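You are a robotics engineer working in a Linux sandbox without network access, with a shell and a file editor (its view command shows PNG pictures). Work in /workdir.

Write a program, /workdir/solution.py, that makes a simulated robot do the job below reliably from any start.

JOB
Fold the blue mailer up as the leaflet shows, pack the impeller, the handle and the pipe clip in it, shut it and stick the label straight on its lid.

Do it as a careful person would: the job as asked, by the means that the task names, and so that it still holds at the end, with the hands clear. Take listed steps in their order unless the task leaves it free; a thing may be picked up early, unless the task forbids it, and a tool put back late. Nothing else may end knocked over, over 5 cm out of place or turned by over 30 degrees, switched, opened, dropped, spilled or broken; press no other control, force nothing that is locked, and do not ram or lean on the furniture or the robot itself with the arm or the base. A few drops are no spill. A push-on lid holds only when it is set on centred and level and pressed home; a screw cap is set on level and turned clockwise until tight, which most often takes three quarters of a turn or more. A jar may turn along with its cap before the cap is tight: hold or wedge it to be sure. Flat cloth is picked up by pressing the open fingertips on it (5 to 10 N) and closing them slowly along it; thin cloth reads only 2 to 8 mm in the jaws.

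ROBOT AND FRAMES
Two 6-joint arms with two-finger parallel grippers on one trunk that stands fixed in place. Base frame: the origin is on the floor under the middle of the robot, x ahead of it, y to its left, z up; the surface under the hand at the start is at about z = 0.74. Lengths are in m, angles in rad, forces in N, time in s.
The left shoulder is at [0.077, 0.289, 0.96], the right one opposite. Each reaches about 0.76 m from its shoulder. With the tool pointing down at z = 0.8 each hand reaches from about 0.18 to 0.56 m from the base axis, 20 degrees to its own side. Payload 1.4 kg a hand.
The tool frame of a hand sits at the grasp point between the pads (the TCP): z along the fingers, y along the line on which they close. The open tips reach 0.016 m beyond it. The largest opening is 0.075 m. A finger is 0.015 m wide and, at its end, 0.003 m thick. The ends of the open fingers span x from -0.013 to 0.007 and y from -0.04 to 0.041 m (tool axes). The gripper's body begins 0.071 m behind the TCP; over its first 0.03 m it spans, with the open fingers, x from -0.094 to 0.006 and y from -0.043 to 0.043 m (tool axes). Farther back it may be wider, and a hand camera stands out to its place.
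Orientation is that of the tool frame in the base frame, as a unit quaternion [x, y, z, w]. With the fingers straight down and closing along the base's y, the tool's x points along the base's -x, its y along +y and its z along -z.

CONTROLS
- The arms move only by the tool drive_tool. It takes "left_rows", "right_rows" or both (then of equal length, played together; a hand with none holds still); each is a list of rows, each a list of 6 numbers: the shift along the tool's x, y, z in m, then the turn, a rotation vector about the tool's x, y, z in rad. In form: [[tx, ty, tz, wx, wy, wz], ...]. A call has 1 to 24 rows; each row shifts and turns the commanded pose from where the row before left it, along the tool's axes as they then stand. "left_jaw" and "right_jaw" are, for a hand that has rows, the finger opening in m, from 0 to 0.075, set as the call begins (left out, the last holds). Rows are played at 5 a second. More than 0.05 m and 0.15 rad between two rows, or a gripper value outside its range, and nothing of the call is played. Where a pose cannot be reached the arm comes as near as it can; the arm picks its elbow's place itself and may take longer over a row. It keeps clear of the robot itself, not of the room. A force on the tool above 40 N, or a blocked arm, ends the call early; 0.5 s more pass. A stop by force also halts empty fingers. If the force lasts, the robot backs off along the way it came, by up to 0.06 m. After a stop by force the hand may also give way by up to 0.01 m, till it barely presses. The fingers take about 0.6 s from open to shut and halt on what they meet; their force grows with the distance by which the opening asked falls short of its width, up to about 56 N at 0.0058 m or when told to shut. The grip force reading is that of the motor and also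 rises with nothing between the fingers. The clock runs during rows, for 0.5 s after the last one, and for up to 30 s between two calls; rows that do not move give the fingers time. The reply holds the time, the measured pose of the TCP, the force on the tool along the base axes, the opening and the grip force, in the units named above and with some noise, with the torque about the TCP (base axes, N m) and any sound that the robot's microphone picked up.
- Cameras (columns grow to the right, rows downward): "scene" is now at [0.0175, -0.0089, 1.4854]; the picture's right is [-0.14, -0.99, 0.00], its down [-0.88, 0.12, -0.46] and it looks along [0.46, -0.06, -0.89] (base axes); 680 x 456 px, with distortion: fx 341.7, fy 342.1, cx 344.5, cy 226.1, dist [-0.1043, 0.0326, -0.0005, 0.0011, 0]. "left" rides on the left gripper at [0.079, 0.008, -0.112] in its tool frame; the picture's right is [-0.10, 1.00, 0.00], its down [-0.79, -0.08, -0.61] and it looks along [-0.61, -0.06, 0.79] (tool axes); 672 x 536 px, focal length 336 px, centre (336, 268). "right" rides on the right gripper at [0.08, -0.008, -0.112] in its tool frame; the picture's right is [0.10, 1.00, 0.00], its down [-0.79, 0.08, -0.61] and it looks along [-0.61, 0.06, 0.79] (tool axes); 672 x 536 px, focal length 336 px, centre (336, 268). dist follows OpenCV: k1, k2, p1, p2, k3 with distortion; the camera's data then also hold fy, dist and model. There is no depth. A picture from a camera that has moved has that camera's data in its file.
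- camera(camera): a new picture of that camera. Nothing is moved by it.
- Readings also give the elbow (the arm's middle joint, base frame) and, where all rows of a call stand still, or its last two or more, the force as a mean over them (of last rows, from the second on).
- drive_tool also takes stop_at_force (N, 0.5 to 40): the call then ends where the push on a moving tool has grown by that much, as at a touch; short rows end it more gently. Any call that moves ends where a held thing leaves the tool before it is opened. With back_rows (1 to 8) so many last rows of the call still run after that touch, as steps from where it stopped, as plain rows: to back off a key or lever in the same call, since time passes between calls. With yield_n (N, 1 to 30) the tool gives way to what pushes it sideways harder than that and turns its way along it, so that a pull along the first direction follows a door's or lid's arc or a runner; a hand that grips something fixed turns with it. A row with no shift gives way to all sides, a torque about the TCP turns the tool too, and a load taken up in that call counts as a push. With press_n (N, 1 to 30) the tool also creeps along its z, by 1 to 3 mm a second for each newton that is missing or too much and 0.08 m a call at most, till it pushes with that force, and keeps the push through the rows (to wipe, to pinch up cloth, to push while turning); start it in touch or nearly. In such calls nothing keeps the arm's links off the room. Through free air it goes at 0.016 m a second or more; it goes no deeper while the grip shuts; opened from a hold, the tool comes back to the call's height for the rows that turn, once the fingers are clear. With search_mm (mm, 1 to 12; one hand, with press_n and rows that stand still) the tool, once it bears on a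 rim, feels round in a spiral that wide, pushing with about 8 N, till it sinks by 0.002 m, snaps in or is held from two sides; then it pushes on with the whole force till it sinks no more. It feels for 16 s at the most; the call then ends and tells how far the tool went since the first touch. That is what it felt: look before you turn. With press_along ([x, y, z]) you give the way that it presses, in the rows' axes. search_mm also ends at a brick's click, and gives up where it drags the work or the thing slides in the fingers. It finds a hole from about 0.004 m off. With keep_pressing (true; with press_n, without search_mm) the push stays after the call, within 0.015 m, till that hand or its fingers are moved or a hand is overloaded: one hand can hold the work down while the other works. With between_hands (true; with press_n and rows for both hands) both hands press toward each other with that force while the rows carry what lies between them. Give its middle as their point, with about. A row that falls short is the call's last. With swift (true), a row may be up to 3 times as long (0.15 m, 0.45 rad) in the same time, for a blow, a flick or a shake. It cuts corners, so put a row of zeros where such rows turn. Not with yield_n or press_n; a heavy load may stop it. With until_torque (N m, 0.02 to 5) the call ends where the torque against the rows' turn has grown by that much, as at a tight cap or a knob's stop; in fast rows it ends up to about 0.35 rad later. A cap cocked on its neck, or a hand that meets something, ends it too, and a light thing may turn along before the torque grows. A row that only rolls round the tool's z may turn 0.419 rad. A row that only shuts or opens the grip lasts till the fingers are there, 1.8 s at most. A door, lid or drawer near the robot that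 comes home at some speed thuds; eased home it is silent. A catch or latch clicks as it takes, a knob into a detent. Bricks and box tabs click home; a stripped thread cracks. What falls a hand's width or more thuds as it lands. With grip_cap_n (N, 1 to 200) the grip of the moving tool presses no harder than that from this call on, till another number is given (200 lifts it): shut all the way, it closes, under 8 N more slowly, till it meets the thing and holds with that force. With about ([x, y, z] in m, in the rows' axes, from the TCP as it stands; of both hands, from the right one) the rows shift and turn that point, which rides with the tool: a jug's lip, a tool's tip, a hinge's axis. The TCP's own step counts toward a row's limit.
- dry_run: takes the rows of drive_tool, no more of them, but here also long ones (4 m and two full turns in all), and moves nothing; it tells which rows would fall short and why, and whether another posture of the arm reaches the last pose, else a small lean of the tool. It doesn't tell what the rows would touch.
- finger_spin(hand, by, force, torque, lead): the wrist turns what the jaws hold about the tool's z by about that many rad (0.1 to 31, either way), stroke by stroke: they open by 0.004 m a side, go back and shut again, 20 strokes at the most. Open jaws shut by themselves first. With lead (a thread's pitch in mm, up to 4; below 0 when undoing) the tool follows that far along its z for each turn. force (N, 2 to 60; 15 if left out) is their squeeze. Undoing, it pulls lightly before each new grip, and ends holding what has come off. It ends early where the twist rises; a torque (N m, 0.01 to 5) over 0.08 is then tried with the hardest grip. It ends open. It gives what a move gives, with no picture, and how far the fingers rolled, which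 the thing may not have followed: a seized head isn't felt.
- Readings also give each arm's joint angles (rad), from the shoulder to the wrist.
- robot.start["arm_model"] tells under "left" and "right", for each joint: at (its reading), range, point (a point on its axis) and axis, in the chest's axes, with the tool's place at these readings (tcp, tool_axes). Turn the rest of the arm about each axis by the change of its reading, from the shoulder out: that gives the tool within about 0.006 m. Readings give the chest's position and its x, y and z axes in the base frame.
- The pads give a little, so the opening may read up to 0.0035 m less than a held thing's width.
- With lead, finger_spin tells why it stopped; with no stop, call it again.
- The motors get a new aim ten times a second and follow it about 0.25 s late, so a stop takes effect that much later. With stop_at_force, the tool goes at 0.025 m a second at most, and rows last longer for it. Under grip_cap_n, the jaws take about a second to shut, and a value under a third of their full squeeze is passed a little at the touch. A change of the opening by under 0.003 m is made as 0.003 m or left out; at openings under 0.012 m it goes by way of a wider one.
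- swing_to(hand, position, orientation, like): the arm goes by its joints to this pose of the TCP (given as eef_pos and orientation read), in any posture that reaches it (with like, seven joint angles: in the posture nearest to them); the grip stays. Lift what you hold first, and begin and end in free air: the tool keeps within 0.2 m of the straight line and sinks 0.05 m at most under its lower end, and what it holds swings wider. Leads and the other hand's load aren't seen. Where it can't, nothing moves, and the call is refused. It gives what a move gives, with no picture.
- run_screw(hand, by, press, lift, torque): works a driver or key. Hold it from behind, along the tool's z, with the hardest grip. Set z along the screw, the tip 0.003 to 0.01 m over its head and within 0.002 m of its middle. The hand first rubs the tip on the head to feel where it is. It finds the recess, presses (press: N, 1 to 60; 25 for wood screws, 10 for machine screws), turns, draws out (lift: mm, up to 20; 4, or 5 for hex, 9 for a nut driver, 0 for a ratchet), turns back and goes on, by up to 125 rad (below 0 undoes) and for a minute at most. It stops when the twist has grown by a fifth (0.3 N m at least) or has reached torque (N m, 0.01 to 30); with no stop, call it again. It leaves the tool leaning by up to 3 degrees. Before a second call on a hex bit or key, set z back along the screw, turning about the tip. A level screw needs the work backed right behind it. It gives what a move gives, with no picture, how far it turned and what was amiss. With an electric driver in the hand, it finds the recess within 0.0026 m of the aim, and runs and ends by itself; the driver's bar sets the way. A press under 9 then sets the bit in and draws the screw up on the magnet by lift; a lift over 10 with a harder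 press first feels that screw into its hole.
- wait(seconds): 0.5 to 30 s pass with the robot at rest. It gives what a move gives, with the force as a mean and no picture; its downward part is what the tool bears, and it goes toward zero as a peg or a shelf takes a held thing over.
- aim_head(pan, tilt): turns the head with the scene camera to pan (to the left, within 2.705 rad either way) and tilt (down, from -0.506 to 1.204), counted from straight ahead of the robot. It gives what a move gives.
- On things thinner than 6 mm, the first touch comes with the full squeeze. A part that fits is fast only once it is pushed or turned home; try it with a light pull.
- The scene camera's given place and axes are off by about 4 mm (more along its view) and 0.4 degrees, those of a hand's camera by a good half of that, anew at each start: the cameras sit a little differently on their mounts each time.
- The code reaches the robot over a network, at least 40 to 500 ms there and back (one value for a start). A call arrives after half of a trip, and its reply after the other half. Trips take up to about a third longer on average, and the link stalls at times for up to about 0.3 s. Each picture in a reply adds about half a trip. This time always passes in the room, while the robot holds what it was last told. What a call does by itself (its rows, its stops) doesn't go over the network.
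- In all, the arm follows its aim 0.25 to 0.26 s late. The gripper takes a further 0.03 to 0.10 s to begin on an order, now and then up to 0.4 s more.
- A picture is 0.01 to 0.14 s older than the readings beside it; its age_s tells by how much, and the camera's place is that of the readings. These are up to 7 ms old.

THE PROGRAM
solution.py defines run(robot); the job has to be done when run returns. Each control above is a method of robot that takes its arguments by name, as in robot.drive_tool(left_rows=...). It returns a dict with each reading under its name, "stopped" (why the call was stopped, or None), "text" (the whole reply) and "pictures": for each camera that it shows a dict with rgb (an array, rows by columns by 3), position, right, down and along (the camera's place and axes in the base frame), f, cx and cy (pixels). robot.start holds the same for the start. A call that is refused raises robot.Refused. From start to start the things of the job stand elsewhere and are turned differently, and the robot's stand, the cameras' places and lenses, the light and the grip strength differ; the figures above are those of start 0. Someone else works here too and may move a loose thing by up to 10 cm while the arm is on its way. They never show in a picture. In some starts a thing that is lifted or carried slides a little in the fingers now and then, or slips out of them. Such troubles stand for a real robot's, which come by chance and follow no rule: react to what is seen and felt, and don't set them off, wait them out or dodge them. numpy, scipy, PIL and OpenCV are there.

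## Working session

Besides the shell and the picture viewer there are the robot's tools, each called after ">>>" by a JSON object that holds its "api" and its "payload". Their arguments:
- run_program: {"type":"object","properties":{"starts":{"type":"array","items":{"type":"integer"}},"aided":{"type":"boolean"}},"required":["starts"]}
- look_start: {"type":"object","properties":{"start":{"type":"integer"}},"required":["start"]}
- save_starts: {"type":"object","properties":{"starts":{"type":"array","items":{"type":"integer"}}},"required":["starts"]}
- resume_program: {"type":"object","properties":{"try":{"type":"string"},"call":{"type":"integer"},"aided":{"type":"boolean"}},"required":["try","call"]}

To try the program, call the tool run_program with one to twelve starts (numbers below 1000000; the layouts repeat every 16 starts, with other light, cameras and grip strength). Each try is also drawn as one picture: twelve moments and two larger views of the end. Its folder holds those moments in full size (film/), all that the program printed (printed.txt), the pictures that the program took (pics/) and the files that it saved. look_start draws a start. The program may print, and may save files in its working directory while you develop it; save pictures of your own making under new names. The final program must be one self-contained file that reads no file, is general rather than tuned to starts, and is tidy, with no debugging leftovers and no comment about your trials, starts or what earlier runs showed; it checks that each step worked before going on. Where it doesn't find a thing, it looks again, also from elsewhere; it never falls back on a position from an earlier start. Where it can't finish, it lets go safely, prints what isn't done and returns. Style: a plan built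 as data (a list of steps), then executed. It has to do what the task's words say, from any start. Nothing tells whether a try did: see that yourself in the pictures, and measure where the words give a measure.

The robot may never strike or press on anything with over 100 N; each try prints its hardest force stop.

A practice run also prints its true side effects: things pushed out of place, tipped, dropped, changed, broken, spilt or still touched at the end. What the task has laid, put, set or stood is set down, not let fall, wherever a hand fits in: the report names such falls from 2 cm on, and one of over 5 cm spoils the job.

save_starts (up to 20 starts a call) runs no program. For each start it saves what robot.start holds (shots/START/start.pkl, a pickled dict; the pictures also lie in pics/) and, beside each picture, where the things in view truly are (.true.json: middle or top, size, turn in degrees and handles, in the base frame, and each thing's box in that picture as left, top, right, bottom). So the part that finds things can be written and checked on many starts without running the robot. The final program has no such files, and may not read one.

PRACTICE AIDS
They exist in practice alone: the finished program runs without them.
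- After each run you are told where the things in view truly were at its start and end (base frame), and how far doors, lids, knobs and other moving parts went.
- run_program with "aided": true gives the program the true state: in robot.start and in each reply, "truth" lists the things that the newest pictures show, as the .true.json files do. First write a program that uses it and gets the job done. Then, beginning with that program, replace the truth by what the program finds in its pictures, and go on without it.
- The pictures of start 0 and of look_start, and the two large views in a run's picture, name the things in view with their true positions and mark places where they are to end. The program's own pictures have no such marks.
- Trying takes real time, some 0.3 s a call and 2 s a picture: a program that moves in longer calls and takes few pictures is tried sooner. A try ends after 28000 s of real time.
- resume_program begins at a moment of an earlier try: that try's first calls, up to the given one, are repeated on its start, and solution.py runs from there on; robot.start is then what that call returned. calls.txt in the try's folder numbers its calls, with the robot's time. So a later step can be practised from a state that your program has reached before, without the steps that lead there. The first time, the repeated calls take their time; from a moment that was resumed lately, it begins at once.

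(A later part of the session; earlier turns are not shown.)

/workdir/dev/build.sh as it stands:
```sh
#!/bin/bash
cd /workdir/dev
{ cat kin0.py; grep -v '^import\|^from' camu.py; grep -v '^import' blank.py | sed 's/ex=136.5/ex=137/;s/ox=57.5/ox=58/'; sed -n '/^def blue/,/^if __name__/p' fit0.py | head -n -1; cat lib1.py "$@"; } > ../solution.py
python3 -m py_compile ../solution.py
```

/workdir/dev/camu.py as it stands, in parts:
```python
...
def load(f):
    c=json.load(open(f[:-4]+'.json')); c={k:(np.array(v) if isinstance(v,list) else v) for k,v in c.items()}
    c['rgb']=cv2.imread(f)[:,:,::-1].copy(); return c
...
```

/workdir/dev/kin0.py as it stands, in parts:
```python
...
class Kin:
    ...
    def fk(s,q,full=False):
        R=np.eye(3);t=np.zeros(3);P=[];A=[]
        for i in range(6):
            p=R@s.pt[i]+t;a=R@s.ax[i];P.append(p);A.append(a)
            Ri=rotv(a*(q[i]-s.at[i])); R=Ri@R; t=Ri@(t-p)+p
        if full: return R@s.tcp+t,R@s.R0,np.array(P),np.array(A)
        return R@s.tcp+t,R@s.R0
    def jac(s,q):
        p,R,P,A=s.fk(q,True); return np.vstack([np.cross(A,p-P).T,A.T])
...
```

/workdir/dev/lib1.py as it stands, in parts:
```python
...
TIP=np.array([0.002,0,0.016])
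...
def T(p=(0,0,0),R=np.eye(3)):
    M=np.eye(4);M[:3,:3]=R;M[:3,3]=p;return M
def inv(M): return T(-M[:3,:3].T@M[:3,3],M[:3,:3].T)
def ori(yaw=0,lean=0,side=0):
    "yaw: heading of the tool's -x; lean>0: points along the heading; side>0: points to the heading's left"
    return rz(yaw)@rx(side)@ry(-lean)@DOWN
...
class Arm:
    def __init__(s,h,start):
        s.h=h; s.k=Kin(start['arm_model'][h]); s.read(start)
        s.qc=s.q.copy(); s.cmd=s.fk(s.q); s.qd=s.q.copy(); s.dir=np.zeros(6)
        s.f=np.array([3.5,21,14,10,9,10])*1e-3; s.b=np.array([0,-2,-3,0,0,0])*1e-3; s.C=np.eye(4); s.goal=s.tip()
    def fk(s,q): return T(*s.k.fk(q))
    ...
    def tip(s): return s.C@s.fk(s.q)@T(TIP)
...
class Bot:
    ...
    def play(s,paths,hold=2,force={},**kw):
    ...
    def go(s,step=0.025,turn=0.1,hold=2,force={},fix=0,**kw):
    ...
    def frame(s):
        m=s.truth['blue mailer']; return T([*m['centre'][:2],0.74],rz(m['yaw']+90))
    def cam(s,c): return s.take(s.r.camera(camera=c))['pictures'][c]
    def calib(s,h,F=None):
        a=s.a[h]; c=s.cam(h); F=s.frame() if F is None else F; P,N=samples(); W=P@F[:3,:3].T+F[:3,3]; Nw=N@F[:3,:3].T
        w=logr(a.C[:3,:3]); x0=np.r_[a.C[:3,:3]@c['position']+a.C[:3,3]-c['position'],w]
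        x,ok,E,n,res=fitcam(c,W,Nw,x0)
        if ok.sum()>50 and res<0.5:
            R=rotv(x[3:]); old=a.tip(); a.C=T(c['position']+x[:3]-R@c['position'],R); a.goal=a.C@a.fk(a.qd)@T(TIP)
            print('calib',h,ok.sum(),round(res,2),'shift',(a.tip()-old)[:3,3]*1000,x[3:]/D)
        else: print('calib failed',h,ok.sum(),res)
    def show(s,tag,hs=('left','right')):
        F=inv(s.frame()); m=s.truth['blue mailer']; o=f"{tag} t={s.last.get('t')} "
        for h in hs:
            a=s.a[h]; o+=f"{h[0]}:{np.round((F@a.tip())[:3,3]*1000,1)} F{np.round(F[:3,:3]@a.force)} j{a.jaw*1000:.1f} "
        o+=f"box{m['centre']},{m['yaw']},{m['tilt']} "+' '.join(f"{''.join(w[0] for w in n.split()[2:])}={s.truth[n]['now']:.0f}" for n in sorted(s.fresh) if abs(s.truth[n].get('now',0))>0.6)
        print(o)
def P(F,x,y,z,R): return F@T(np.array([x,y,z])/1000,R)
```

>>> {"api": "run_program", "payload": {"starts": [0]}}

```text
start 0: the program crashed; ended at 0 s after 0 calls; force stops 0; side effects: none; picture: runs/005_start0/film.png
truly, at the start (base frame, m): blue mailer middle [0.395, -0.12, 0.741], turned -68.0 degrees; impeller middle [0.401, 0.254, 0.748], turned -122.0 degrees; blue mailer inside top [0.399, -0.118, 0.743], turned -68.0 degrees; handle middle [0.273, 0.15, 0.748], turned -152.0 degrees; pipe clip middle [0.431, 0.106, 0.748], turned 1.0 degrees; label middle [0.517, -0.489, 0.815], turned -67.0 degrees; blue mailer left inner wall middle [0.321, 0.062, 0.741], turned to 0.0 degrees (shut 90.0, open 0.0); blue mailer right front ear middle [0.354, -0.256, 0.741], turned to -0.0 degrees (shut 90.0, open 0.0); blue mailer front wall middle [0.312, -0.154, 0.741], turned to 0.0 degrees (shut 90.0, open 0.0); blue mailer left wall top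 middle [0.335, 0.028, 0.741], turned to 0.0 degrees (shut 90.0, open 0.0); blue mailer right outer wall middle [0.441, -0.233, 0.741], turned to -0.0 degrees (shut 90.0, open 0.0); blue mailer left outer wall middle [0.349, -0.006, 0.741], turned to -0.0 degrees (shut 90.0, open 0.0); blue mailer right wall top middle [0.455, -0.268, 0.741], turned to 0.0 degrees (shut 90.0, open 0.0); blue mailer left back ear middle [0.436, 0.016, 0.741], turned to 0.0 degrees (shut 90.0, open 0.0); blue mailer right inner wall middle [0.469, -0.302, 0.741], turned to 0.0 degrees (shut 90.0, open 0.0); blue mailer left front ear middle [0.271, -0.052, 0.741], turned to -0.0 degrees (shut 90.0, open 0.0)
truly, at the end (base frame, m): blue mailer middle [0.395, -0.12, 0.741], turned -68.0 degrees; impeller middle [0.401, 0.254, 0.748], turned -122.0 degrees; blue mailer inside top [0.399, -0.118, 0.743], turned -68.0 degrees; handle middle [0.273, 0.15, 0.748], turned -152.0 degrees; pipe clip middle [0.431, 0.106, 0.748], turned 1.0 degrees; label middle [0.517, -0.489, 0.815], turned -67.0 degrees; blue mailer left inner wall middle [0.321, 0.062, 0.741], turned to 0.0 degrees (shut 90.0, open 0.0); blue mailer right front ear middle [0.354, -0.256, 0.741], turned to -0.0 degrees (shut 90.0, open 0.0); blue mailer front wall middle [0.312, -0.154, 0.741], turned to 0.0 degrees (shut 90.0, open 0.0); blue mailer left wall top middle [0.335, 0.028, 0.741], turned to 0.0 degrees (shut 90.0, open 0.0); blue mailer right outer wall middle [0.441, -0.233, 0.741], turned to -0.0 degrees (shut 90.0, open 0.0); blue mailer left outer wall middle [0.349, -0.006, 0.741], turned to -0.0 degrees (shut 90.0, open 0.0); blue mailer right wall top middle [0.455, -0.268, 0.741], turned to 0.0 degrees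 (shut 90.0, open 0.0); blue mailer left back ear middle [0.436, 0.016, 0.741], turned to 0.0 degrees (shut 90.0, open 0.0); blue mailer right inner wall middle [0.469, -0.302, 0.741], turned to 0.0 degrees (shut 90.0, open 0.0); blue mailer left front ear middle [0.271, -0.052, 0.741], turned to -0.0 degrees (shut 90.0, open 0.0)
truly, parts that move: blue mailer left inner wall turns from 90 (shut) to 0 (open) degrees: 0 at the start, 0 to 0 on the way, 0 at the end; blue mailer right front ear turns from 90 (shut) to 0 (open) degrees: -0 at the start, -0 to -0 on the way, -0 at the end; blue mailer front wall turns from 90 (shut) to 0 (open) degrees: 0 at the start, 0 to 0 on the way, 0 at the end; blue mailer left wall top turns from 90 (shut) to 0 (open) degrees: 0 at the start, 0 to 0 on the way, 0 at the end; blue mailer right outer wall turns from 90 (shut) to 0 (open) degrees: -0 at the start, -0 to -0 on the way, -0 at the end; blue mailer left outer wall turns from 90 (shut) to 0 (open) degrees: -0 at the start, -0 to -0 on the way, -0 at the end; blue mailer right wall top turns from 90 (shut) to 0 (open) degrees: 0 at the start, 0 to 0 on the way, 0 at the end; blue mailer left back ear turns from 90 (shut) to 0 (open) degrees: 0 at the start, 0 to 0 on the way, 0 at the end
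Traceback (most recent call last):
  File "solution.py", line 195, in run
    b=Bot(robot); F=b.frame(); rng=np.random.default_rng(0)
                    ~~~~~~~^^
  File "solution.py", line 177, in frame
    m=s.truth['blue mailer']; return T([*m['centre'][:2],0.74],rz(m['yaw']+90))
      ~~~~~~~^^^^^^^^^^^^^^^
KeyError: 'blue mailer'
```

>>> {"api": "run_program", "payload": {"starts": [0], "aided": true}}

```text
start 0: the program crashed; ended at 134 s after 49 calls; force stops 1, the hardest at 48 N; side effects: none; picture: runs/006_start0/film.png
truly, at the start (base frame, m): blue mailer middle [0.395, -0.12, 0.741], turned -68.0 degrees; impeller middle [0.401, 0.254, 0.748], turned -122.0 degrees; blue mailer inside top [0.399, -0.118, 0.743], turned -68.0 degrees; handle middle [0.273, 0.15, 0.748], turned -152.0 degrees; pipe clip middle [0.431, 0.106, 0.748], turned 1.0 degrees; label middle [0.517, -0.489, 0.815], turned -67.0 degrees; blue mailer left inner wall middle [0.321, 0.062, 0.741], turned to 0.0 degrees (shut 90.0, open 0.0); blue mailer right front ear middle [0.354, -0.256, 0.741], turned to -0.0 degrees (shut 90.0, open 0.0); blue mailer front wall middle [0.312, -0.154, 0.741], turned to 0.0 degrees (shut 90.0, open 0.0); blue mailer left wall top middle [0.335, 0.028, 0.741], turned to 0.0 degrees (shut 90.0, open 0.0); blue mailer right outer wall middle [0.441, -0.233, 0.741], turned to -0.0 degrees (shut 90.0, open 0.0); blue mailer left outer wall middle [0.349, -0.006, 0.741], turned to -0.0 degrees (shut 90.0, open 0.0); blue mailer right wall top middle [0.455, -0.268, 0.741], turned to 0.0 degrees (shut 90.0, open 0.0); blue mailer left back ear middle [0.436, 0.016, 0.741], turned to 0.0 degrees (shut 90.0, open 0.0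); blue mailer right inner wall middle [0.469, -0.302, 0.741], turned to 0.0 degrees (shut 90.0, open 0.0); blue mailer left front ear middle [0.271, -0.052, 0.741], turned to -0.0 degrees (shut 90.0, open 0.0)
truly, at the end (base frame, m): blue mailer middle [0.395, -0.12, 0.741], turned -68.0 degrees; impeller middle [0.401, 0.254, 0.748], turned -122.0 degrees; blue mailer inside top [0.399, -0.118, 0.743], turned -68.0 degrees; handle middle [0.273, 0.15, 0.748], turned -152.0 degrees; pipe clip middle [0.431, 0.106, 0.748], turned 1.0 degrees; label middle [0.517, -0.489, 0.815], turned -67.0 degrees; blue mailer right front ear middle [0.354, -0.256, 0.741], turned to -0.0 degrees (shut 90.0, open 0.0); blue mailer right inner wall middle [0.469, -0.302, 0.741], turned to 0.0 degrees (shut 90.0, open 0.0); blue mailer right wall top middle [0.455, -0.268, 0.741], turned to 0.0 degrees (shut 90.0, open 0.0); blue mailer right outer wall middle [0.441, -0.233, 0.741], turned to -0.0 degrees (shut 90.0, open 0.0); blue mailer front wall middle [0.312, -0.154, 0.741], turned to 0.0 degrees (shut 90.0, open 0.0); blue mailer left inner wall middle [0.321, 0.062, 0.741], turned to 0.0 degrees (shut 90.0, open 0.0); label feeder middle [0.551, -0.474, 0.777], turned -67.0 degrees; blue mailer right back ear middle [0.519, -0.188, 0.741], turned to 0.0 degrees (shut 90.0, open 0.0); blue mailer left wall top middle [0.335, 0.028, 0.741], turned to 0.0 degrees (shut 90.0, open 0.0); blue mailer left front ear middle [0.271, -0.052, 0.741], turned to -0.0 degrees (shut 90.0, open 0.0)
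truly, parts that move: blue mailer left inner wall turns from 90 (shut) to 0 (open) degrees: 0 at the start, 0 to 0 on the way, 0 at the end; blue mailer right front ear turns from 90 (shut) to 0 (open) degrees: -0 at the start, -0 to -0 on the way, -0 at the end; blue mailer front wall turns from 90 (shut) to 0 (open) degrees: 0 at the start, 0 to 0 on the way, 0 at the end; blue mailer left wall top turns from 90 (shut) to 0 (open) degrees: 0 at the start, 0 to 0 on the way, 0 at the end; blue mailer right outer wall turns from 90 (shut) to 0 (open) degrees: -0 at the start, -0 to -0 on the way, -0 at the end; blue mailer left outer wall turns from 90 (shut) to 0 (open) degrees: -0 at the start, -0 to -0 on the way, -0 at the end; blue mailer right wall top turns from 90 (shut) to 0 (open) degrees: 0 at the start, 0 to 0 on the way, 0 at the end; blue mailer left back ear turns from 90 (shut) to 0 (open) degrees: 0 at the start, 0 to 0 on the way, 0 at the end
  !! None ["right hand out of reach, approached as far as the arm can: row 1 (row 1: the arm would meet the robot's body; short by 0.015 m and 0.0 rad)"]
  !! None ["right hand out of reach, approached as far as the arm can: row 1 (row 1: the arm would meet the robot's body; short by 0.01 m and 0.0 rad)"]
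  !! None ["right hand out of reach, approached as far as the arm can: row 1 (row 1: the arm would meet the robot's body; short by 0.01 m and 0.0 rad)"]
  !! None ["right hand out of reach, approached as far as the arm can: row 1 (row 1: the arm would meet the robot's body; short by 0.01 m and 0.0 rad)"]
  !! stopped in row 2 (left hand): the force on the tool passed its limit at 48 N (the readings are from after the stop); the commanded pose is now the measured one ["right hand out of reach, approached as far as the arm can: row 1 (row 1: the arm would meet the robot's body; short by 0.01 m and 0.0 rad)", 'stops so far: 1, the hardest at 48 N', 'stopped in row 2 (left hand): the force on the tool passed its limit at 48 N (the readings are from after the stop); the commanded pose is now the measured one']
Traceback (most recent call last):
  File "solution.py", line 209, in run
    b.go(left=P(W,x,350,z,ori(-20,15)),right=P(W,x-30,-370,z,ori(20,15)),hold=4)
    ~~~~^^^^^^^^^^^^^^^^^^^^^^^^^^^^^^^^^^^^^^^^^^^^^^^^^^^^^^^^^^^^^^^^^^^^^^^^
  File "solution.py", line 169, in go
    r=s.play(paths,hold,force,**kw)
  File "solution.py", line 161, in play
    if r['stopped']: raise RuntimeError('stopped')
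                     ^^^^^^^^^^^^^^^^^^^^^^^^^^^^^
RuntimeError: stopped
```

```bash
cd /workdir/dev; python3 - <<'E'
import pickle,numpy as np,glob
from kin0 import *
np.set_printoptions(precision=2,suppress=True,linewidth=170)
st=pickle.load(open('../shots/0/start.pkl','rb'))
n,log=pickle.load(open(sorted(glob.glob('../runs/*/log.pkl'))[-1],'rb'))
for h in('left','right'):
    K=Kin(st['arm_model'][h]); L=[l[h] for l in log]
    A=[];y=[]
    for q,qc,qd,d,F,M in L[2:]:
        Ji=np.linalg.inv(K.jac(q).T); A.append((-Ji*(qc-q))[:3]); y.append(F)
    A=np.vstack(A);y=np.concatenate(y); kp=np.linalg.lstsq(A,y,rcond=None)[0]; print(h,'kp',kp,'res',np.std(A@kp-y),np.std(y))
    E=np.array([l[1]-l[0] for l in L[2:n]])*1000; S=np.array([l[3] for l in L[2:n]]); Q=np.array([l[0] for l in L[2:n]])
    for j in range(6): print(j,'+',np.mean(E[S[:,j]>0,j]).round(1),np.std(E[S[:,j]>0,j]).round(1),'-',np.mean(E[S[:,j]<0,j]).round(1),np.std(E[S[:,j]<0,j]).round(1))
    if h=='left':
      for q,qc,qd,d,F,M in L[n:n+15]:
        print((K.fk(qc)[0]*1000).round(),(K.fk(q)[0]*1000).round(1),((qc-q)*1000).round(),F,M)
E
```

```text
Traceback (most recent call last):
  File "<stdin>", line 5, in <module>
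ValueError: too many values to unpack (expected 2)
```

```bash
cd /workdir/dev; cat > main.py <<'E'
def run(robot):
    b=Bot(robot)
    try: job(b)
    except Exception as e:
        import traceback; print('EXC',e,[f.lineno for f in traceback.extract_tb(e.__traceback__)])
    pickle.dump(b.log,open('log.pkl','wb'))
E
sed -i 's/cat lib1.py "$@"/cat lib1.py "$@" main.py/' build.sh
cat > e4.py <<'E'
def job(b):
    rng=np.random.default_rng(0)
    W=T([0,0,0.74])
    b.go(left=P(W,330,330,120,ori(-20,15)),right=P(W,340,-370,120,ori(20,15)),left_jaw=0.0,right_jaw=0.0)
    for a in b.a.values(): a.f*=0; a.b*=0
    for k in range(14):
        x=rng.uniform(370,480); 
        b.go(left=P(W,x,rng.uniform(120,330),rng.uniform(60,200),ori(rng.uniform(-60,0),rng.uniform(10,35),rng.uniform(-15,15))),right=P(W,x-20,rng.uniform(-330,-120),rng.uniform(130,200),ori(rng.uniform(0,60),rng.uniform(10,35),rng.uniform(-15,15))),hold=4)
        for j in range(2):
            d=rng.choice([-1,1],6)*0.06
            b.play({h:[a.C@a.fk(a.qd+d*(i+1)/4)@T(TIP) for i in range(4)] for h,a in b.a.items()},hold=4)
    print(len(b.log))
    for x in (340,500):
        b.go(left=P(W,x,380,40,ori(-20,15)),hold=4)
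        for z in (10,0,-6,-12,-18,-24,-30,-24,-18,-12,-6,0,10,20):
            b.go(left=P(W,x,380,z,ori(-20,15)),hold=4)
        b.go(left=P(W,x,380,60,ori(-20,15)),hold=4)
E
./build.sh e4.py; cat > an4.py <<'E'
import pickle,numpy as np,glob
from kin0 import *
np.set_printoptions(precision=2,suppress=True,linewidth=170)
st=pickle.load(open('../shots/0/start.pkl','rb'))
log=pickle.load(open(sorted(glob.glob('../runs/*/log.pkl'))[-1],'rb')); n=44
for h in('left','right'):
    K=Kin(st['arm_model'][h]); L=[l[h] for l in log]
    A=[];y=[]
    for q,qc,qd,d,F,M in L[2:]:
        Ji=np.linalg.inv(K.jac(q).T); A.append((-Ji*(qc-q))[:3]); y.append(F)
    A=np.vstack(A);y=np.concatenate(y); kp=np.linalg.lstsq(A,y,rcond=None)[0]; print(h,'kp',kp,'res',np.std(A@kp-y),np.std(y))
    E=np.array([l[1]-l[0] for l in L[2:n]])*1000; S=np.array([l[3] for l in L[2:n]]); Q=np.array([l[0] for l in L[2:n]])
    for j in range(6): print(j,'+',np.mean(E[S[:,j]>0,j]).round(1),np.std(E[S[:,j]>0,j]).round(1),'-',np.mean(E[S[:,j]<0,j]).round(1),np.std(E[S[:,j]<0,j]).round(1))
    if h=='left':
      for q,qc,qd,d,F,M in L[n:]:
        print((K.fk(qc)[0]*1000).round(),(K.fk(q)[0]*1000).round(1),((qc-q)*1000).round(),F,M)
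E
```

```text
(no output)
```

>>> {"api": "run_program", "payload": {"starts": [0], "aided": true}}

```text
start 0: the program ran to its end; ended at 190 s after 75 calls; force stops 0; side effects: none; picture: runs/007_start0/film.png
truly, at the start (base frame, m): blue mailer middle [0.395, -0.12, 0.741], turned -68.0 degrees; impeller middle [0.401, 0.254, 0.748], turned -122.0 degrees; blue mailer inside top [0.399, -0.118, 0.743], turned -68.0 degrees; handle middle [0.273, 0.15, 0.748], turned -152.0 degrees; pipe clip middle [0.431, 0.106, 0.748], turned 1.0 degrees; label middle [0.517, -0.489, 0.815], turned -67.0 degrees; blue mailer left inner wall middle [0.321, 0.062, 0.741], turned to 0.0 degrees (shut 90.0, open 0.0); blue mailer right front ear middle [0.354, -0.256, 0.741], turned to -0.0 degrees (shut 90.0, open 0.0); blue mailer front wall middle [0.312, -0.154, 0.741], turned to 0.0 degrees (shut 90.0, open 0.0); blue mailer left wall top middle [0.335, 0.028, 0.741], turned to 0.0 degrees (shut 90.0, open 0.0); blue mailer right outer wall middle [0.441, -0.233, 0.741], turned to -0.0 degrees (shut 90.0, open 0.0); blue mailer left outer wall middle [0.349, -0.006, 0.741], turned to -0.0 degrees (shut 90.0, open 0.0); blue mailer right wall top middle [0.455, -0.268, 0.741], turned to 0.0 degrees (shut 90.0, open 0.0); blue mailer left back ear middle [0.436, 0.016, 0.741], turned to 0.0 degrees (shut 90.0, open 0.0); blue mailer right inner wall middle [0.469, -0.302, 0.741], turned to 0.0 degrees (shut 90.0, open 0.0); blue mailer left front ear middle [0.271, -0.052, 0.741], turned to -0.0 degrees (shut 90.0, open 0.0)
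truly, at the end (base frame, m): blue mailer middle [0.395, -0.12, 0.741], turned -68.0 degrees; impeller middle [0.401, 0.254, 0.748], turned -122.0 degrees; blue mailer inside top [0.399, -0.118, 0.743], turned -68.0 degrees; handle middle [0.273, 0.15, 0.748], turned -152.0 degrees; pipe clip middle [0.431, 0.106, 0.748], turned 1.0 degrees; label middle [0.517, -0.489, 0.815], turned -67.0 degrees; blue mailer right front ear middle [0.354, -0.256, 0.741], turned to -0.0 degrees (shut 90.0, open 0.0); blue mailer right wall top middle [0.455, -0.268, 0.741], turned to 0.0 degrees (shut 90.0, open 0.0); blue mailer right outer wall middle [0.441, -0.233, 0.741], turned to -0.0 degrees (shut 90.0, open 0.0); blue mailer right inner wall middle [0.469, -0.302, 0.741], turned to 0.0 degrees (shut 90.0, open 0.0); blue mailer front wall middle [0.312, -0.154, 0.741], turned to 0.0 degrees (shut 90.0, open 0.0); blue mailer right back ear middle [0.519, -0.188, 0.741], turned to 0.0 degrees (shut 90.0, open 0.0); blue mailer back wall middle [0.479, -0.086, 0.741], turned to -0.0 degrees (shut 90.0, open 0.0); label feeder middle [0.551, -0.474, 0.777], turned -67.0 degrees; blue mailer left front ear middle [0.271, -0.052, 0.741], turned to -0.0 degrees (shut 90.0, open 0.0); blue mailer left outer wall middle [0.349, -0.006, 0.741], turned to -0.0 degrees (shut 90.0, open 0.0)
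truly, parts that move: blue mailer left inner wall turns from 90 (shut) to 0 (open) degrees: 0 at the start, 0 to 0 on the way, 0 at the end; blue mailer right front ear turns from 90 (shut) to 0 (open) degrees: -0 at the start, -0 to -0 on the way, -0 at the end; blue mailer front wall turns from 90 (shut) to 0 (open) degrees: 0 at the start, 0 to 0 on the way, 0 at the end; blue mailer left wall top turns from 90 (shut) to 0 (open) degrees: 0 at the start, 0 to 0 on the way, 0 at the end; blue mailer right outer wall turns from 90 (shut) to 0 (open) degrees: -0 at the start, -0 to -0 on the way, -0 at the end; blue mailer left outer wall turns from 90 (shut) to 0 (open) degrees: -0 at the start, -0 to -0 on the way, -0 at the end; blue mailer right wall top turns from 90 (shut) to 0 (open) degrees: 0 at the start, 0 to 0 on the way, 0 at the end; blue mailer left back ear turns from 90 (shut) to 0 (open) degrees: 0 at the start, 0 to 0 on the way, 0 at the end
44
```

```bash
cd /workdir/dev; python3 an4.py
```

```text
left kp [14.61 52.16 17.43 24.34 23.05  1.34] res 1.4225882641050815 4.7831733250916875
0 + 6.2 2.8 - -6.5 1.9
1 + 13.3 6.3 - -23.5 2.3
2 + 13.4 3.8 - -9.0 6.5
3 + 7.9 6.8 - -14.7 3.7
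4 + 9.4 3.2 - -9.6 2.2
5 + 11.5 2.5 - -10.7 2.5
[338. 381. 796.] [339.5 381.9 796.7] [ -3.   4.  -3.  11. -11. -10.] [-1.6 -0.1  0.5] [0.04 0.   0.09]
[338. 381. 766.] [341.  382.3 770.2] [ -3.   9.  12. -14. -11.  -8.] [0.1 0.1 1.9] [0.01 0.07 0.03]
[338. 381. 756.] [342.5 382.8 761.2] [ -3.  10.  16. -16. -11.  -8.] [ 0.3 -0.4  1.9] [0.01 0.08 0.02]
[338. 381. 750.] [342.1 383.3 756.9] [ -1.  16.  19. -28. -11.  -8.] [ 0.1 -0.5  6.8] [0.04 0.09 0.06]
[338. 381. 744.] [342.7 382.9 756.9] [ -3.  37.  22. -51. -11.  -8.] [-1.  -0.6 11.4] [-0.01  0.09  0.05]
[338. 381. 738.] [343.  382.9 756.7] [ -3.  59.  25. -74. -11.  -8.] [-4.  -0.6 19.8] [-0.05  0.16 -0.03]
[338. 381. 732.] [342.8 382.9 756.1] [ -3.  79.  27. -97. -11.  -8.] [-6.3 -0.8 26.4] [ 0.02  0.11 -0.04]
[338. 381. 726.] [340.7 383.  753.3] [  -1.   91.   29. -123.  -11.   -6.] [-7.3 -2.2 31.7] [ 0.    0.08 -0.06]
[338. 381. 732.] [342.3 382.4 755.7] [  -3.   77.   28. -100.   -9.   -8.] [-6.  -1.  27.1] [-0.02  0.09 -0.03]
[338. 381. 738.] [342.2 382.4 756.2] [ -3.  57.  26. -78.  -9.  -8.] [-4.4 -1.6 21.9] [0.04 0.08 0.02]
[338. 381. 744.] [342.2 383.  756.7] [ -1.  36.  23. -54.  -9.  -8.] [-2.6 -1.  15.1] [-0.02  0.09 -0.01]
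[338. 381. 750.] [342.1 382.3 757. ] [ -3.  16.  20. -31.  -9.  -8.] [-0.2  0.3  9.1] [0.08 0.04 0.01]
[338. 381. 756.] [343.3 382.7 757.9] [-3. -4. 18. -5. -9. -8.] [0.6 0.1 2.4] [ 0.05 -0.03  0.05]
[338. 381. 766.] [338.3 381.8 761.2] [ -1. -24.  10.   5.  -9.  -8.] [ 1.6  0.9 -2.2] [ 0.05 -0.05  0.07]
[338. 381. 776.] [335.9 381.1 771.4] [ -1. -18.   0.   6.  -9.  -8.] [ 1.4  0.3 -1.7] [ 0.01 -0.04  0.03]
[338. 381. 816.] [335.4 380.4 810.3] [ -3. -19.  -3.   7.  -9.  -8.] [ 0.   0.8 -2.8] [-0.01 -0.06  0.05]
[498. 381. 796.] [499.1 382.4 802.1] [ 5. 20. -9.  6.  8. 14.] [-5.4 -0.7  0.5] [ 0.01 -0.06 -0.05]
[498. 381. 766.] [502.3 383.  776.5] [  5.  17.  14. -17.   8.  14.] [-0.4  1.3  2. ] [-0.03  0.04 -0.04]
[498. 381. 756.] [503.2 383.1 767. ] [  5.  18.  15. -17.   8.  14.] [0.2 1.  2. ] [ 0.    0.03 -0.02]
[498. 381. 750.] [504.7 383.4 762.2] [  5.  19.  19. -17.   8.  14.] [0.4 0.8 1.4] [-0.03  0.   -0.06]
[498. 381. 744.] [503.8 383.1 757. ] [  4.  22.  17. -21.   6.  14.] [0.8 0.8 4.5] [-0.03  0.08 -0.06]
[498. 381. 738.] [503.6 383.5 757. ] [  5.  36.  19. -37.   6.  12.] [-1.3  0.3  6.8] [-0.02  0.1  -0.05]
[498. 381. 732.] [504.1 383.6 757. ] [  5.  50.  21. -51.   6.  12.] [-2.4 -0.8 10.2] [-0.02  0.11 -0.02]
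[498. 381. 726.] [503.9 383.4 756.2] [  4.  62.  22. -65.   4.  10.] [-4.9 -0.7 12.3] [-0.04  0.12 -0.06]
[498. 381. 732.] [503.7 383.3 756.1] [  4.  48.  21. -51.   4.  10.] [-2.9 -0.1 10.9] [-0.07  0.03 -0.08]
[498. 381. 738.] [504.1 383.3 757. ] [  4.  36.  19. -35.   4.   8.] [-1.9  0.   7.8] [-0.05  0.02 -0.01]
[498. 381. 744.] [503.6 383.2 757. ] [  4.  22.  17. -21.   4.   8.] [-0.7  0.2  6.3] [-0.01  0.   -0.1 ]
[498. 381. 750.] [504.5 383.4 757.9] [ 4. 10. 16. -5.  4.  8.] [0.5 0.5 3.7] [-0.02 -0.02 -0.01]
[498. 381. 756.] [504.1 383.3 757.8] [ 4. -3. 12.  9.  4.  8.] [2.1 1.4 1. ] [-0.01 -0.03 -0.03]
[498. 381. 766.] [502.3 383.  758.5] [  4. -22.   5.  28.   4.   8.] [ 1.1  0.6 -0.2] [ 0.03 -0.09 -0.05]
[498. 381. 776.] [491.4 380.9 759.9] [  4. -37.  -1.   5.   4.   8.] [ 0.8  0.3 -2.7] [-0.01 -0.04  0.  ]
[498. 381. 816.] [494.7 381.5 804.8] [  4. -25.  -2.   5.   4.   8.] [ 0.1  0.2 -2.8] [ 0.01 -0.08 -0.01]
right kp [35.34 26.5  28.25  1.96 -1.29 -1.81] res 0.6553755152923476 1.809267864901082
0 + 5.0 2.0 - -5.2 2.2
1 + 16.7 3.1 - -18.7 4.7
2 + 10.8 3.1 - -15.9 6.4
3 + 7.5 3.8 - -12.2 4.4
4 + 8.7 3.1 - -12.8 3.0
5 + 12.6 2.5 - -9.8 2.6
```

```bash
cd /workdir/dev; python3 - <<'E'
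import pickle,numpy as np,glob
from kin0 import *
np.set_printoptions(precision=2,suppress=True,linewidth=170)
st=pickle.load(open('../shots/0/start.pkl','rb'))
log=pickle.load(open('../runs/007_start0/log.pkl','rb')); n=44
K=Kin(st['arm_model']['left']); L=[l['left'] for l in log]
for q,qc,qd,d,F,M in L[n:n+9]+L[n+16:n+24]:
    p,R,P,A=K.fk(q,True)
    print(((qc-q)*1000).round(),-K.jac(q).T@np.r_[F,M], q, (P[1:4]-p)[:,[0,2]].ravel())
for h in('left','right'):
    K=Kin(st['arm_model'][h]); L=[l[h] for l in log][2:n]
    Q=np.array([l[0] for l in L]);E=np.array([l[1]-l[0] for l in L])*1000;S=np.array([l[3] for l in L])
    print(h)
    for i in range(0,12): print(S[i].astype(int),E[i].round(),Q[i])
E
```

```text
[ -3.   4.  -3.  11. -11. -10.] [ 0.19 -0.11 -0.54 -0.36 -0.12 -0.1 ] [-0.28  0.27  2.3   0.35  1.43 -0.61] [-0.26  0.16 -0.19  0.42 -0.02  0.24]
[ -3.   9.  12. -14. -11.  -8.] [ 0.05  0.48  0.33 -0.   -0.05 -0.03] [-0.28  0.36  2.32  0.24  1.43 -0.61] [-0.26  0.19 -0.17  0.44 -0.02  0.24]
[ -3.  10.  16. -16. -11.  -8.] [-0.12  0.48  0.33  0.    0.04 -0.03] [-0.28  0.39  2.33  0.2   1.43 -0.61] [-0.26  0.2  -0.17  0.44 -0.02  0.24]
[ -1.  16.  19. -28. -11.  -8.] [-0.09  1.78  1.06  0.03  0.   -0.07] [-0.28  0.41  2.33  0.19  1.43 -0.61] [-0.26  0.2  -0.16  0.45 -0.02  0.24]
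[ -3.  37.  22. -51. -11.  -8.] [-0.04  2.81  1.35 -0.16  0.01 -0.09] [-0.28  0.41  2.33  0.18  1.43 -0.61] [-0.26  0.2  -0.16  0.45 -0.02  0.24]
[ -3.  59.  25. -74. -11.  -8.] [ 0.13  4.46  1.41 -0.78 -0.1  -0.07] [-0.28  0.41  2.33  0.18  1.43 -0.61] [-0.26  0.2  -0.16  0.45 -0.02  0.24]
[ -3.  79.  27. -97. -11.  -8.] [ 0.26  5.87  1.58 -1.16 -0.24 -0.08] [-0.28  0.41  2.33  0.18  1.43 -0.61] [-0.26  0.2  -0.16  0.45 -0.02  0.24]
[  -1.   91.   29. -123.  -11.   -6.] [-0.07  6.99  1.74 -1.45 -0.04 -0.14] [-0.28  0.42  2.33  0.18  1.43 -0.61] [-0.26  0.21 -0.16  0.45 -0.01  0.24]
[  -3.   77.   28. -100.   -9.   -8.] [ 0.18  6.1   1.77 -1.1  -0.14 -0.1 ] [-0.28  0.41  2.33  0.18  1.43 -0.61] [-0.26  0.2  -0.16  0.45 -0.02  0.24]
[ 5. 20. -9.  6.  8. 14.] [ 0.09 -0.58 -1.73 -1.25 -0.04 -0.06] [-0.19  0.74  1.52  0.64  1.43 -0.53] [-0.42  0.16 -0.24  0.35 -0.02  0.24]
[  5.  17.  14. -17.   8.  14.] [ 0.57  0.79  0.38 -0.04 -0.19  0.07] [-0.19  0.8   1.52  0.58  1.43 -0.53] [-0.42  0.18 -0.24  0.37 -0.02  0.24]
[  5.  18.  15. -17.   8.  14.] [ 0.41  0.91  0.59  0.11 -0.16  0.06] [-0.19  0.82  1.53  0.55  1.43 -0.53] [-0.42  0.19 -0.23  0.37 -0.02  0.24]
[  5.  19.  19. -17.   8.  14.] [ 0.26  0.71  0.53  0.16 -0.07  0.09] [-0.19  0.83  1.53  0.53  1.43 -0.53] [-0.43  0.2  -0.23  0.38 -0.02  0.24]
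[  4.  22.  17. -21.   6.  14.] [ 0.23  2.05  1.33  0.24 -0.07  0.09] [-0.19  0.84  1.54  0.52  1.43 -0.53] [-0.42  0.2  -0.23  0.38 -0.02  0.24]
[  5.  36.  19. -37.   6.  12.] [ 0.19  2.58  1.03 -0.25 -0.07  0.03] [-0.19  0.84  1.54  0.52  1.43 -0.53] [-0.42  0.2  -0.23  0.38 -0.02  0.24]
[  5.  50.  21. -51.   6.  12.] [-0.17  3.78  1.34 -0.5   0.07 -0.06] [-0.19  0.84  1.54  0.52  1.43 -0.53] [-0.42  0.2  -0.23  0.38 -0.02  0.24]
[  4.  62.  22. -65.   4.  10.] [ 0.04  4.18  0.88 -1.06  0.   -0.06] [-0.19  0.84  1.54  0.52  1.44 -0.53] [-0.42  0.2  -0.23  0.38 -0.02  0.24]
left
[ 1  1 -1 -1 -1 -1] [  5.  15. -16. -11. -12. -12.] [ 0.29  0.31  2.21  0.1   1.38 -0.72]
[ 1 -1 -1  1  1 -1] [  5. -22. -15.  19.  11. -10.] [ 0.35  0.29  2.15  0.13  1.42 -0.79]
[ 1  1  1 -1 -1  1] [  6.  13.   8. -10. -12.  10.] [ 0.41  0.32  2.18  0.1   1.38 -0.74]
[-1  1 -1  1  1  1] [ -7.  16. -15.  10.   7.  13.] [ 0.35  0.39  1.76  0.75  1.49 -0.69]
[-1  1  1  1  1  1] [-7. 20.  4. 12. 10. 12.] [ 0.29  0.45  1.8   0.81  1.55 -0.62]
[ 1 -1  1 -1  1  1] [  7. -22.   8.  -7.  12.  14.] [ 0.34  0.43  1.85  0.76  1.61 -0.57]
[ 1 -1  1 -1  1  1] [ -4. -20.  13. -17.   6.   8.] [0.3  0.16 2.13 0.29 1.6  0.18]
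[-1  1 -1 -1  1  1] [ -6.  14. -14. -22.  12.  10.] [0.24 0.18 2.1  0.24 1.66 0.24]
[-1 -1 -1  1 -1  1] [ -9. -25. -15.  14.  -8.  11.] [0.19 0.16 2.04 0.26 1.62 0.3 ]
[-1  1 -1  1  1 -1] [-11.  12.  -8.   6.   2. -14.] [-0.01  0.36  2.02  0.59  1.39 -0.68]
[ 1 -1  1  1  1 -1] [  6. -26.  15.   8.   6.  -8.] [ 0.03  0.34  2.06  0.64  1.45 -0.75]
[ 1  1  1 -1  1  1] [  6.  13.  14. -12.  14.  14.] [ 0.09  0.36  2.12  0.6   1.5  -0.71]
right
[ 1  1 -1 -1 -1  1] [  4.  14. -13. -12. -10.  14.] [ 0.12  0.09  1.97  0.61  1.21 -0.32]
[ 1 -1 -1  1  1 -1] [  6. -18. -15.   8.   9. -12.] [ 0.17  0.06  1.91  0.65  1.25 -0.35]
[ 1  1  1 -1 -1  1] [  4.  12.  10. -10. -15.  11.] [ 0.24  0.09  1.94  0.61  1.22 -0.32]
[-1 -1  1 -1  1  1] [ -5. -19.  17. -22.  -1.  13.] [ 0.13  0.05  2.08  0.48  1.21 -0.1 ]
[-1  1  1  1  1  1] [-8. 14. 12.  8.  5. 14.] [ 0.08  0.08  2.14  0.51  1.27 -0.04]
[ 1 -1  1 -1  1  1] [  7. -18.  15. -15.   7.  14.] [0.12 0.05 2.2  0.47 1.32 0.02]
[ 1  1 -1  1  1 -1] [  5.  15. -17.   8.   7. -11.] [ 0.26  0.2   1.89  0.73  1.5  -0.34]
[-1  1 -1 -1  1  1] [ -6.  17. -14. -12.   9.  10.] [ 0.21  0.26  1.82  0.69  1.56 -0.3 ]
[-1 -1 -1  1 -1  1] [ -8. -20. -16.   6. -11.  11.] [ 0.15  0.23  1.77  0.73  1.52 -0.25]
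[1 1 1 1 1 1] [ 1. 13.  8.  8. 11. 14.] [0.51 0.21 1.88 0.76 1.85 0.38]
[ 1 -1  1  1  1 -1] [  6. -18.   7.   8.  11.  -9.] [0.56 0.18 1.94 0.82 1.91 0.34]
[ 1  1  1 -1  1  1] [ 6. 15.  8. -6. 12. 14.] [0.62 0.21 2.   0.78 1.97 0.38]
```

```bash
cd /workdir/dev; sed -i 's/s.f=np.array(\[3.5,21,14,10,9,10\])\*1e-3; s.b=np.array(\[0,-2,-3,0,0,0\])\*1e-3/s.f=np.array([5.7,18,13,10.5,10,11])*1e-3; s.b=np.array([0,-3,-1,-2.5,-0.5,0.5])*1e-3/' lib1.py
cat > e5.py <<'E'
def job(b):
    F=b.frame()
    RL=ori(-70,35); RR=ori(90,15,-10)
    b.go(left=P(F,0,70,60,RL),right=P(F,-110,-60,60,RR),left_jaw=0.0,right_jaw=0.05,fix=1)
    b.calib('left')
    b.go(left=P(F,0,70,12,RL),fix=1); b.go(left=P(F,0,70,-6,RL),step=0.004); b.show('l press',['left'])
    fy=RR[:,1]*np.sign(RR[0,1])*25
    def pose(x,z): return P(F,x+fy[0],-60+fy[1],z+fy[2],RR)
    b.go(right=pose(-131,12),fix=1); b.calib('right'); b.go(right=pose(-131,8),fix=1); b.show('r near',['right']); print(fy)
    X=F[:3,0]
    b.go(right=pose(-131,0),step=0.002); b.show('r down',['right'])
    for x in(-126,-120,-112,-104):
        b.go(right=pose(x,0),step=0.002); b.show(f'r push {x}',['right'])
    b.cam('right')
    for a in(4,8,12,20,35,50,70,90):
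        r=48 if a<30 else 55
        b.go(right=pose(-56.5-r*np.cos(a*D),67*np.sin(a*D)-(0 if a<30 else 10)),step=0.003); b.show(f'r arc{a}',['right'])
        if a in(8,20,50,90): b.cam('right')
    b.go(right=pose(-110,60),step=0.01); b.show('r off'); b.cam('right'); b.show('end')
E
./build.sh e5.py
```

```text
(no output)
```

>>> {"api": "run_program", "payload": {"starts": [0], "aided": true}}

```text
start 0: the program ran to its end; ended at 55 s after 31 calls; force stops 0; side effects: wp mailer is still touched; picture: runs/008_start0/film.png
truly, at the start (base frame, m): blue mailer middle [0.395, -0.12, 0.741], turned -68.0 degrees; impeller middle [0.401, 0.254, 0.748], turned -122.0 degrees; blue mailer inside top [0.399, -0.118, 0.743], turned -68.0 degrees; handle middle [0.273, 0.15, 0.748], turned -152.0 degrees; pipe clip middle [0.431, 0.106, 0.748], turned 1.0 degrees; label middle [0.517, -0.489, 0.815], turned -67.0 degrees; blue mailer left inner wall middle [0.321, 0.062, 0.741], turned to 0.0 degrees (shut 90.0, open 0.0); blue mailer right front ear middle [0.354, -0.256, 0.741], turned to -0.0 degrees (shut 90.0, open 0.0); blue mailer front wall middle [0.312, -0.154, 0.741], turned to 0.0 degrees (shut 90.0, open 0.0); blue mailer left wall top middle [0.335, 0.028, 0.741], turned to 0.0 degrees (shut 90.0, open 0.0); blue mailer right outer wall middle [0.441, -0.233, 0.741], turned to -0.0 degrees (shut 90.0, open 0.0); blue mailer left outer wall middle [0.349, -0.006, 0.741], turned to -0.0 degrees (shut 90.0, open 0.0); blue mailer right wall top middle [0.455, -0.268, 0.741], turned to 0.0 degrees (shut 90.0, open 0.0); blue mailer left back ear middle [0.436, 0.016, 0.741], turned to 0.0 degrees (shut 90.0, open 0.0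); blue mailer right inner wall middle [0.469, -0.302, 0.741], turned to 0.0 degrees (shut 90.0, open 0.0); blue mailer left front ear middle [0.271, -0.052, 0.741], turned to -0.0 degrees (shut 90.0, open 0.0)
truly, at the end (base frame, m): blue mailer middle [0.404, -0.123, 0.741], turned -65.0 degrees; blue mailer inside top [0.407, -0.121, 0.743], turned -65.0 degrees; handle middle [0.273, 0.15, 0.748], turned -152.0 degrees; pipe clip middle [0.431, 0.106, 0.748], turned 1.0 degrees; label middle [0.517, -0.489, 0.815], turned -67.0 degrees; blue mailer left outer wall middle [0.353, -0.011, 0.741], turned to 0.0 degrees (shut 90.0, open 0.0); blue mailer left wall top middle [0.337, 0.022, 0.741], turned to 0.0 degrees (shut 90.0, open 0.0); blue mailer left front ear middle [0.277, -0.06, 0.742], turned to 0.0 degrees (shut 90.0, open 0.0); blue mailer right front ear middle [0.369, -0.26, 0.742], turned to 0.0 degrees (shut 90.0, open 0.0); blue mailer front wall middle [0.322, -0.16, 0.742], turned to 0.1 degrees (shut 90.0, open 0.0); blue mailer left back ear middle [0.439, 0.015, 0.742], turned to 0.0 degrees (shut 90.0, open 0.0); blue mailer left inner wall middle [0.322, 0.056, 0.742], turned to -0.0 degrees (shut 90.0, open 0.0); blue mailer back wall middle [0.486, -0.085, 0.741], turned to -0.0 degrees (shut 90.0, open 0.0); blue mailer right outer wall middle [0.455, -0.234, 0.742], turned to -0.0 degrees (shut 90.0, open 0.0); blue mailer right wall top middle [0.471, -0.268, 0.742], turned to -0.0 degrees (shut 90.0, open 0.0); blue mailer left lid wing middle [0.524, 0.045, 0.742], turned to 0.0 degrees (shut 90.0, open 0.0)
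truly, parts that move: blue mailer left inner wall turns from 90 (shut) to 0 (open) degrees: 0 at the start, 0 to 0 on the way, -0 at the end; blue mailer right front ear turns from 90 (shut) to 0 (open) degrees: -0 at the start, -0 to -0 on the way, 0 at the end; blue mailer front wall turns from 90 (shut) to 0 (open) degrees: 0 at the start, 0 to 0.1 on the way, 0.1 at the end; blue mailer left wall top turns from 90 (shut) to 0 (open) degrees: 0 at the start, 0 to 0 on the way, 0 at the end; blue mailer right outer wall turns from 90 (shut) to 0 (open) degrees: -0 at the start, -0 to -0 on the way, -0 at the end; blue mailer left outer wall turns from 90 (shut) to 0 (open) degrees: -0 at the start, -0 to -0 on the way, 0 at the end; blue mailer right wall top turns from 90 (shut) to 0 (open) degrees: 0 at the start, 0 to 0 on the way, -0 at the end; blue mailer left back ear turns from 90 (shut) to 0 (open) degrees: 0 at the start, 0 to 0 on the way, 0 at the end
calib left 226 0.09 shift [ 3.9771  6.015  -5.698 ] [ 0.6743  1.1508 -0.8376]
l press t=13.2 l:[-1.7 67.4  5.8] F[1. 3. 5.] j0.0 box[0.398, -0.123, 0.741],-68.0,0 
calib right 148 0.2 shift [-0.5738 -1.4845 -1.7238] [-2.0627  0.4917 -2.1693]
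r near t=20.5 r:[-108.4  -56.3   12.3] F[1. 0. 3.] j50.0 box[0.398, -0.123, 0.741],-68.0,0 
[24.6202 -0.      4.3412]
r down t=22.9 r:[-109.8  -56.4    4.3] F[-0.  0.  4.] j50.0 box[0.398, -0.123, 0.741],-68.0,0 
r push -126 t=24.8 r:[-108.2  -55.     4.5] F[-5. -2.  5.] j50.0 box[0.398, -0.123, 0.741],-68.0,0 
r push -120 t=26.8 r:[-107.8  -55.3    3.8] F[-5. -1.  6.] j50.0 box[0.398, -0.123, 0.741],-68.0,0 
r push -112 t=29.1 r:[-107.6  -55.5    3. ] F[-6. -2.  8.] j50.0 box[0.398, -0.123, 0.741],-68.0,0 
r push -104 t=31.4 r:[-107.9  -55.4    1.6] F[-6. -2.  9.] j50.4 box[0.398, -0.123, 0.741],-68.0,0 
r arc4 t=33.9 r:[-96.2 -50.3   6.1] F[-0. -1. -2.] j50.0 box[0.403, -0.123, 0.741],-66.0,0 
r arc8 t=35.6 r:[-91.5 -48.4  11.5] F[ 1. -1. -2.] j50.0 box[0.404, -0.123, 0.741],-65.0,0 
r arc12 t=38.1 r:[-88.9 -48.8  16.1] F[-0. -1. -3.] j50.0 box[0.404, -0.123, 0.741],-65.0,0 
r arc20 t=40.2 r:[-87.2 -48.2  26.1] F[-1.  1. -2.] j50.0 box[0.404, -0.123, 0.741],-65.0,0 
r arc35 t=42.6 r:[-87.  -48.   31.4] F[-0. -0. -2.] j50.0 box[0.404, -0.123, 0.741],-65.0,0 
r arc50 t=45.1 r:[-77.  -49.   44.2] F[-1. -1. -2.] j50.0 box[0.404, -0.123, 0.741],-65.0,0 
r arc70 t=48.5 r:[-60.4 -49.9  55.9] F[-4.  0.  0.] j50.0 box[0.404, -0.123, 0.741],-65.0,0 
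r arc90 t=51.4 r:[-41.8 -50.   61.3] F[-3.  0. -0.] j50.0 box[0.404, -0.123, 0.741],-65.0,0 
r off t=54.6 l:[-2.4 67.3  5.6] F[-1.  2.  6.] j0.0 r:[-95.  -49.8  66.4] F[ 3. -0. -0.] j50.0 box[0.404, -0.123, 0.741],-65.0,0 
end t=None l:[-2.4 67.3  5.6] F[-1.  2.  6.] j0.0 r:[-95.  -49.8  66.4] F[ 3. -0. -0.] j50.0 box[0.404, -0.123, 0.741],-65.0,0
```

```bash
cd /workdir/dev; cat > e6.py <<'E'
def job(b):
    F=b.frame()
    RL=ori(-90,20); 
    b.go(left=P(F,0,65,50,RL),right=P(F,-110,-60,60,ori(90,10,0)),left_jaw=0.06,right_jaw=0.05,fix=1)
    b.calib('left')
    b.go(left=P(F,0,65,10,RL),fix=1); b.calib('left'); b.go(left=P(F,0,65,3,RL),step=0.002); b.show('l press',['left'])
    b.go(left=P(F,0,65,2,RL),force={'left':[0,0,-20]}); b.show('l press',['left'])
    for RR,yy,jaw,side in((ori(90,5,-5),-60,50,1),(ori(170,0,0),-100,0,0),(ori(90,20,-25),-105,50,1)):
        F=b.frame()
        fy=RR[:,1]*np.sign(RR[0,1])*25 if side else np.zeros(3)
        def pose(x,z): return P(F,x+fy[0],yy+fy[1],z+fy[2],RR)
        x0=-127 if side else -133
        try: b.go(right=pose(x0,12),fix=1,right_jaw=jaw/1000)
        except RuntimeError as e: print(e); b.R.qd=b.R.q; b.R.goal=b.R.tip(); continue
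        b.calib('right'); b.go(right=pose(x0,8),fix=1); print(fy); b.show('r near',['right'])
        b.go(right=pose(x0,1),step=0.002); b.show('r down',['right']); b.cam('right')
        for f in(4,8,12):
            b.go(right=pose(x0+3,1),force={'right':F[:3,0]*f}); b.show(f'r push {f}',['right'])
        b.cam('right')
        for z in(3,5,7,10,14,20):
            b.go(right=pose(x0+3,z),step=0.001,force={'right':F[:3,0]*10}); b.show(f'r up{z}',['right'])
            if z in(7,20): b.cam('right')
        if b.truth['blue mailer front wall']['now']>5: break
        b.go(right=pose(x0,40)); b.show('off')
E
./build.sh e6.py
```

```text
(no output)
```

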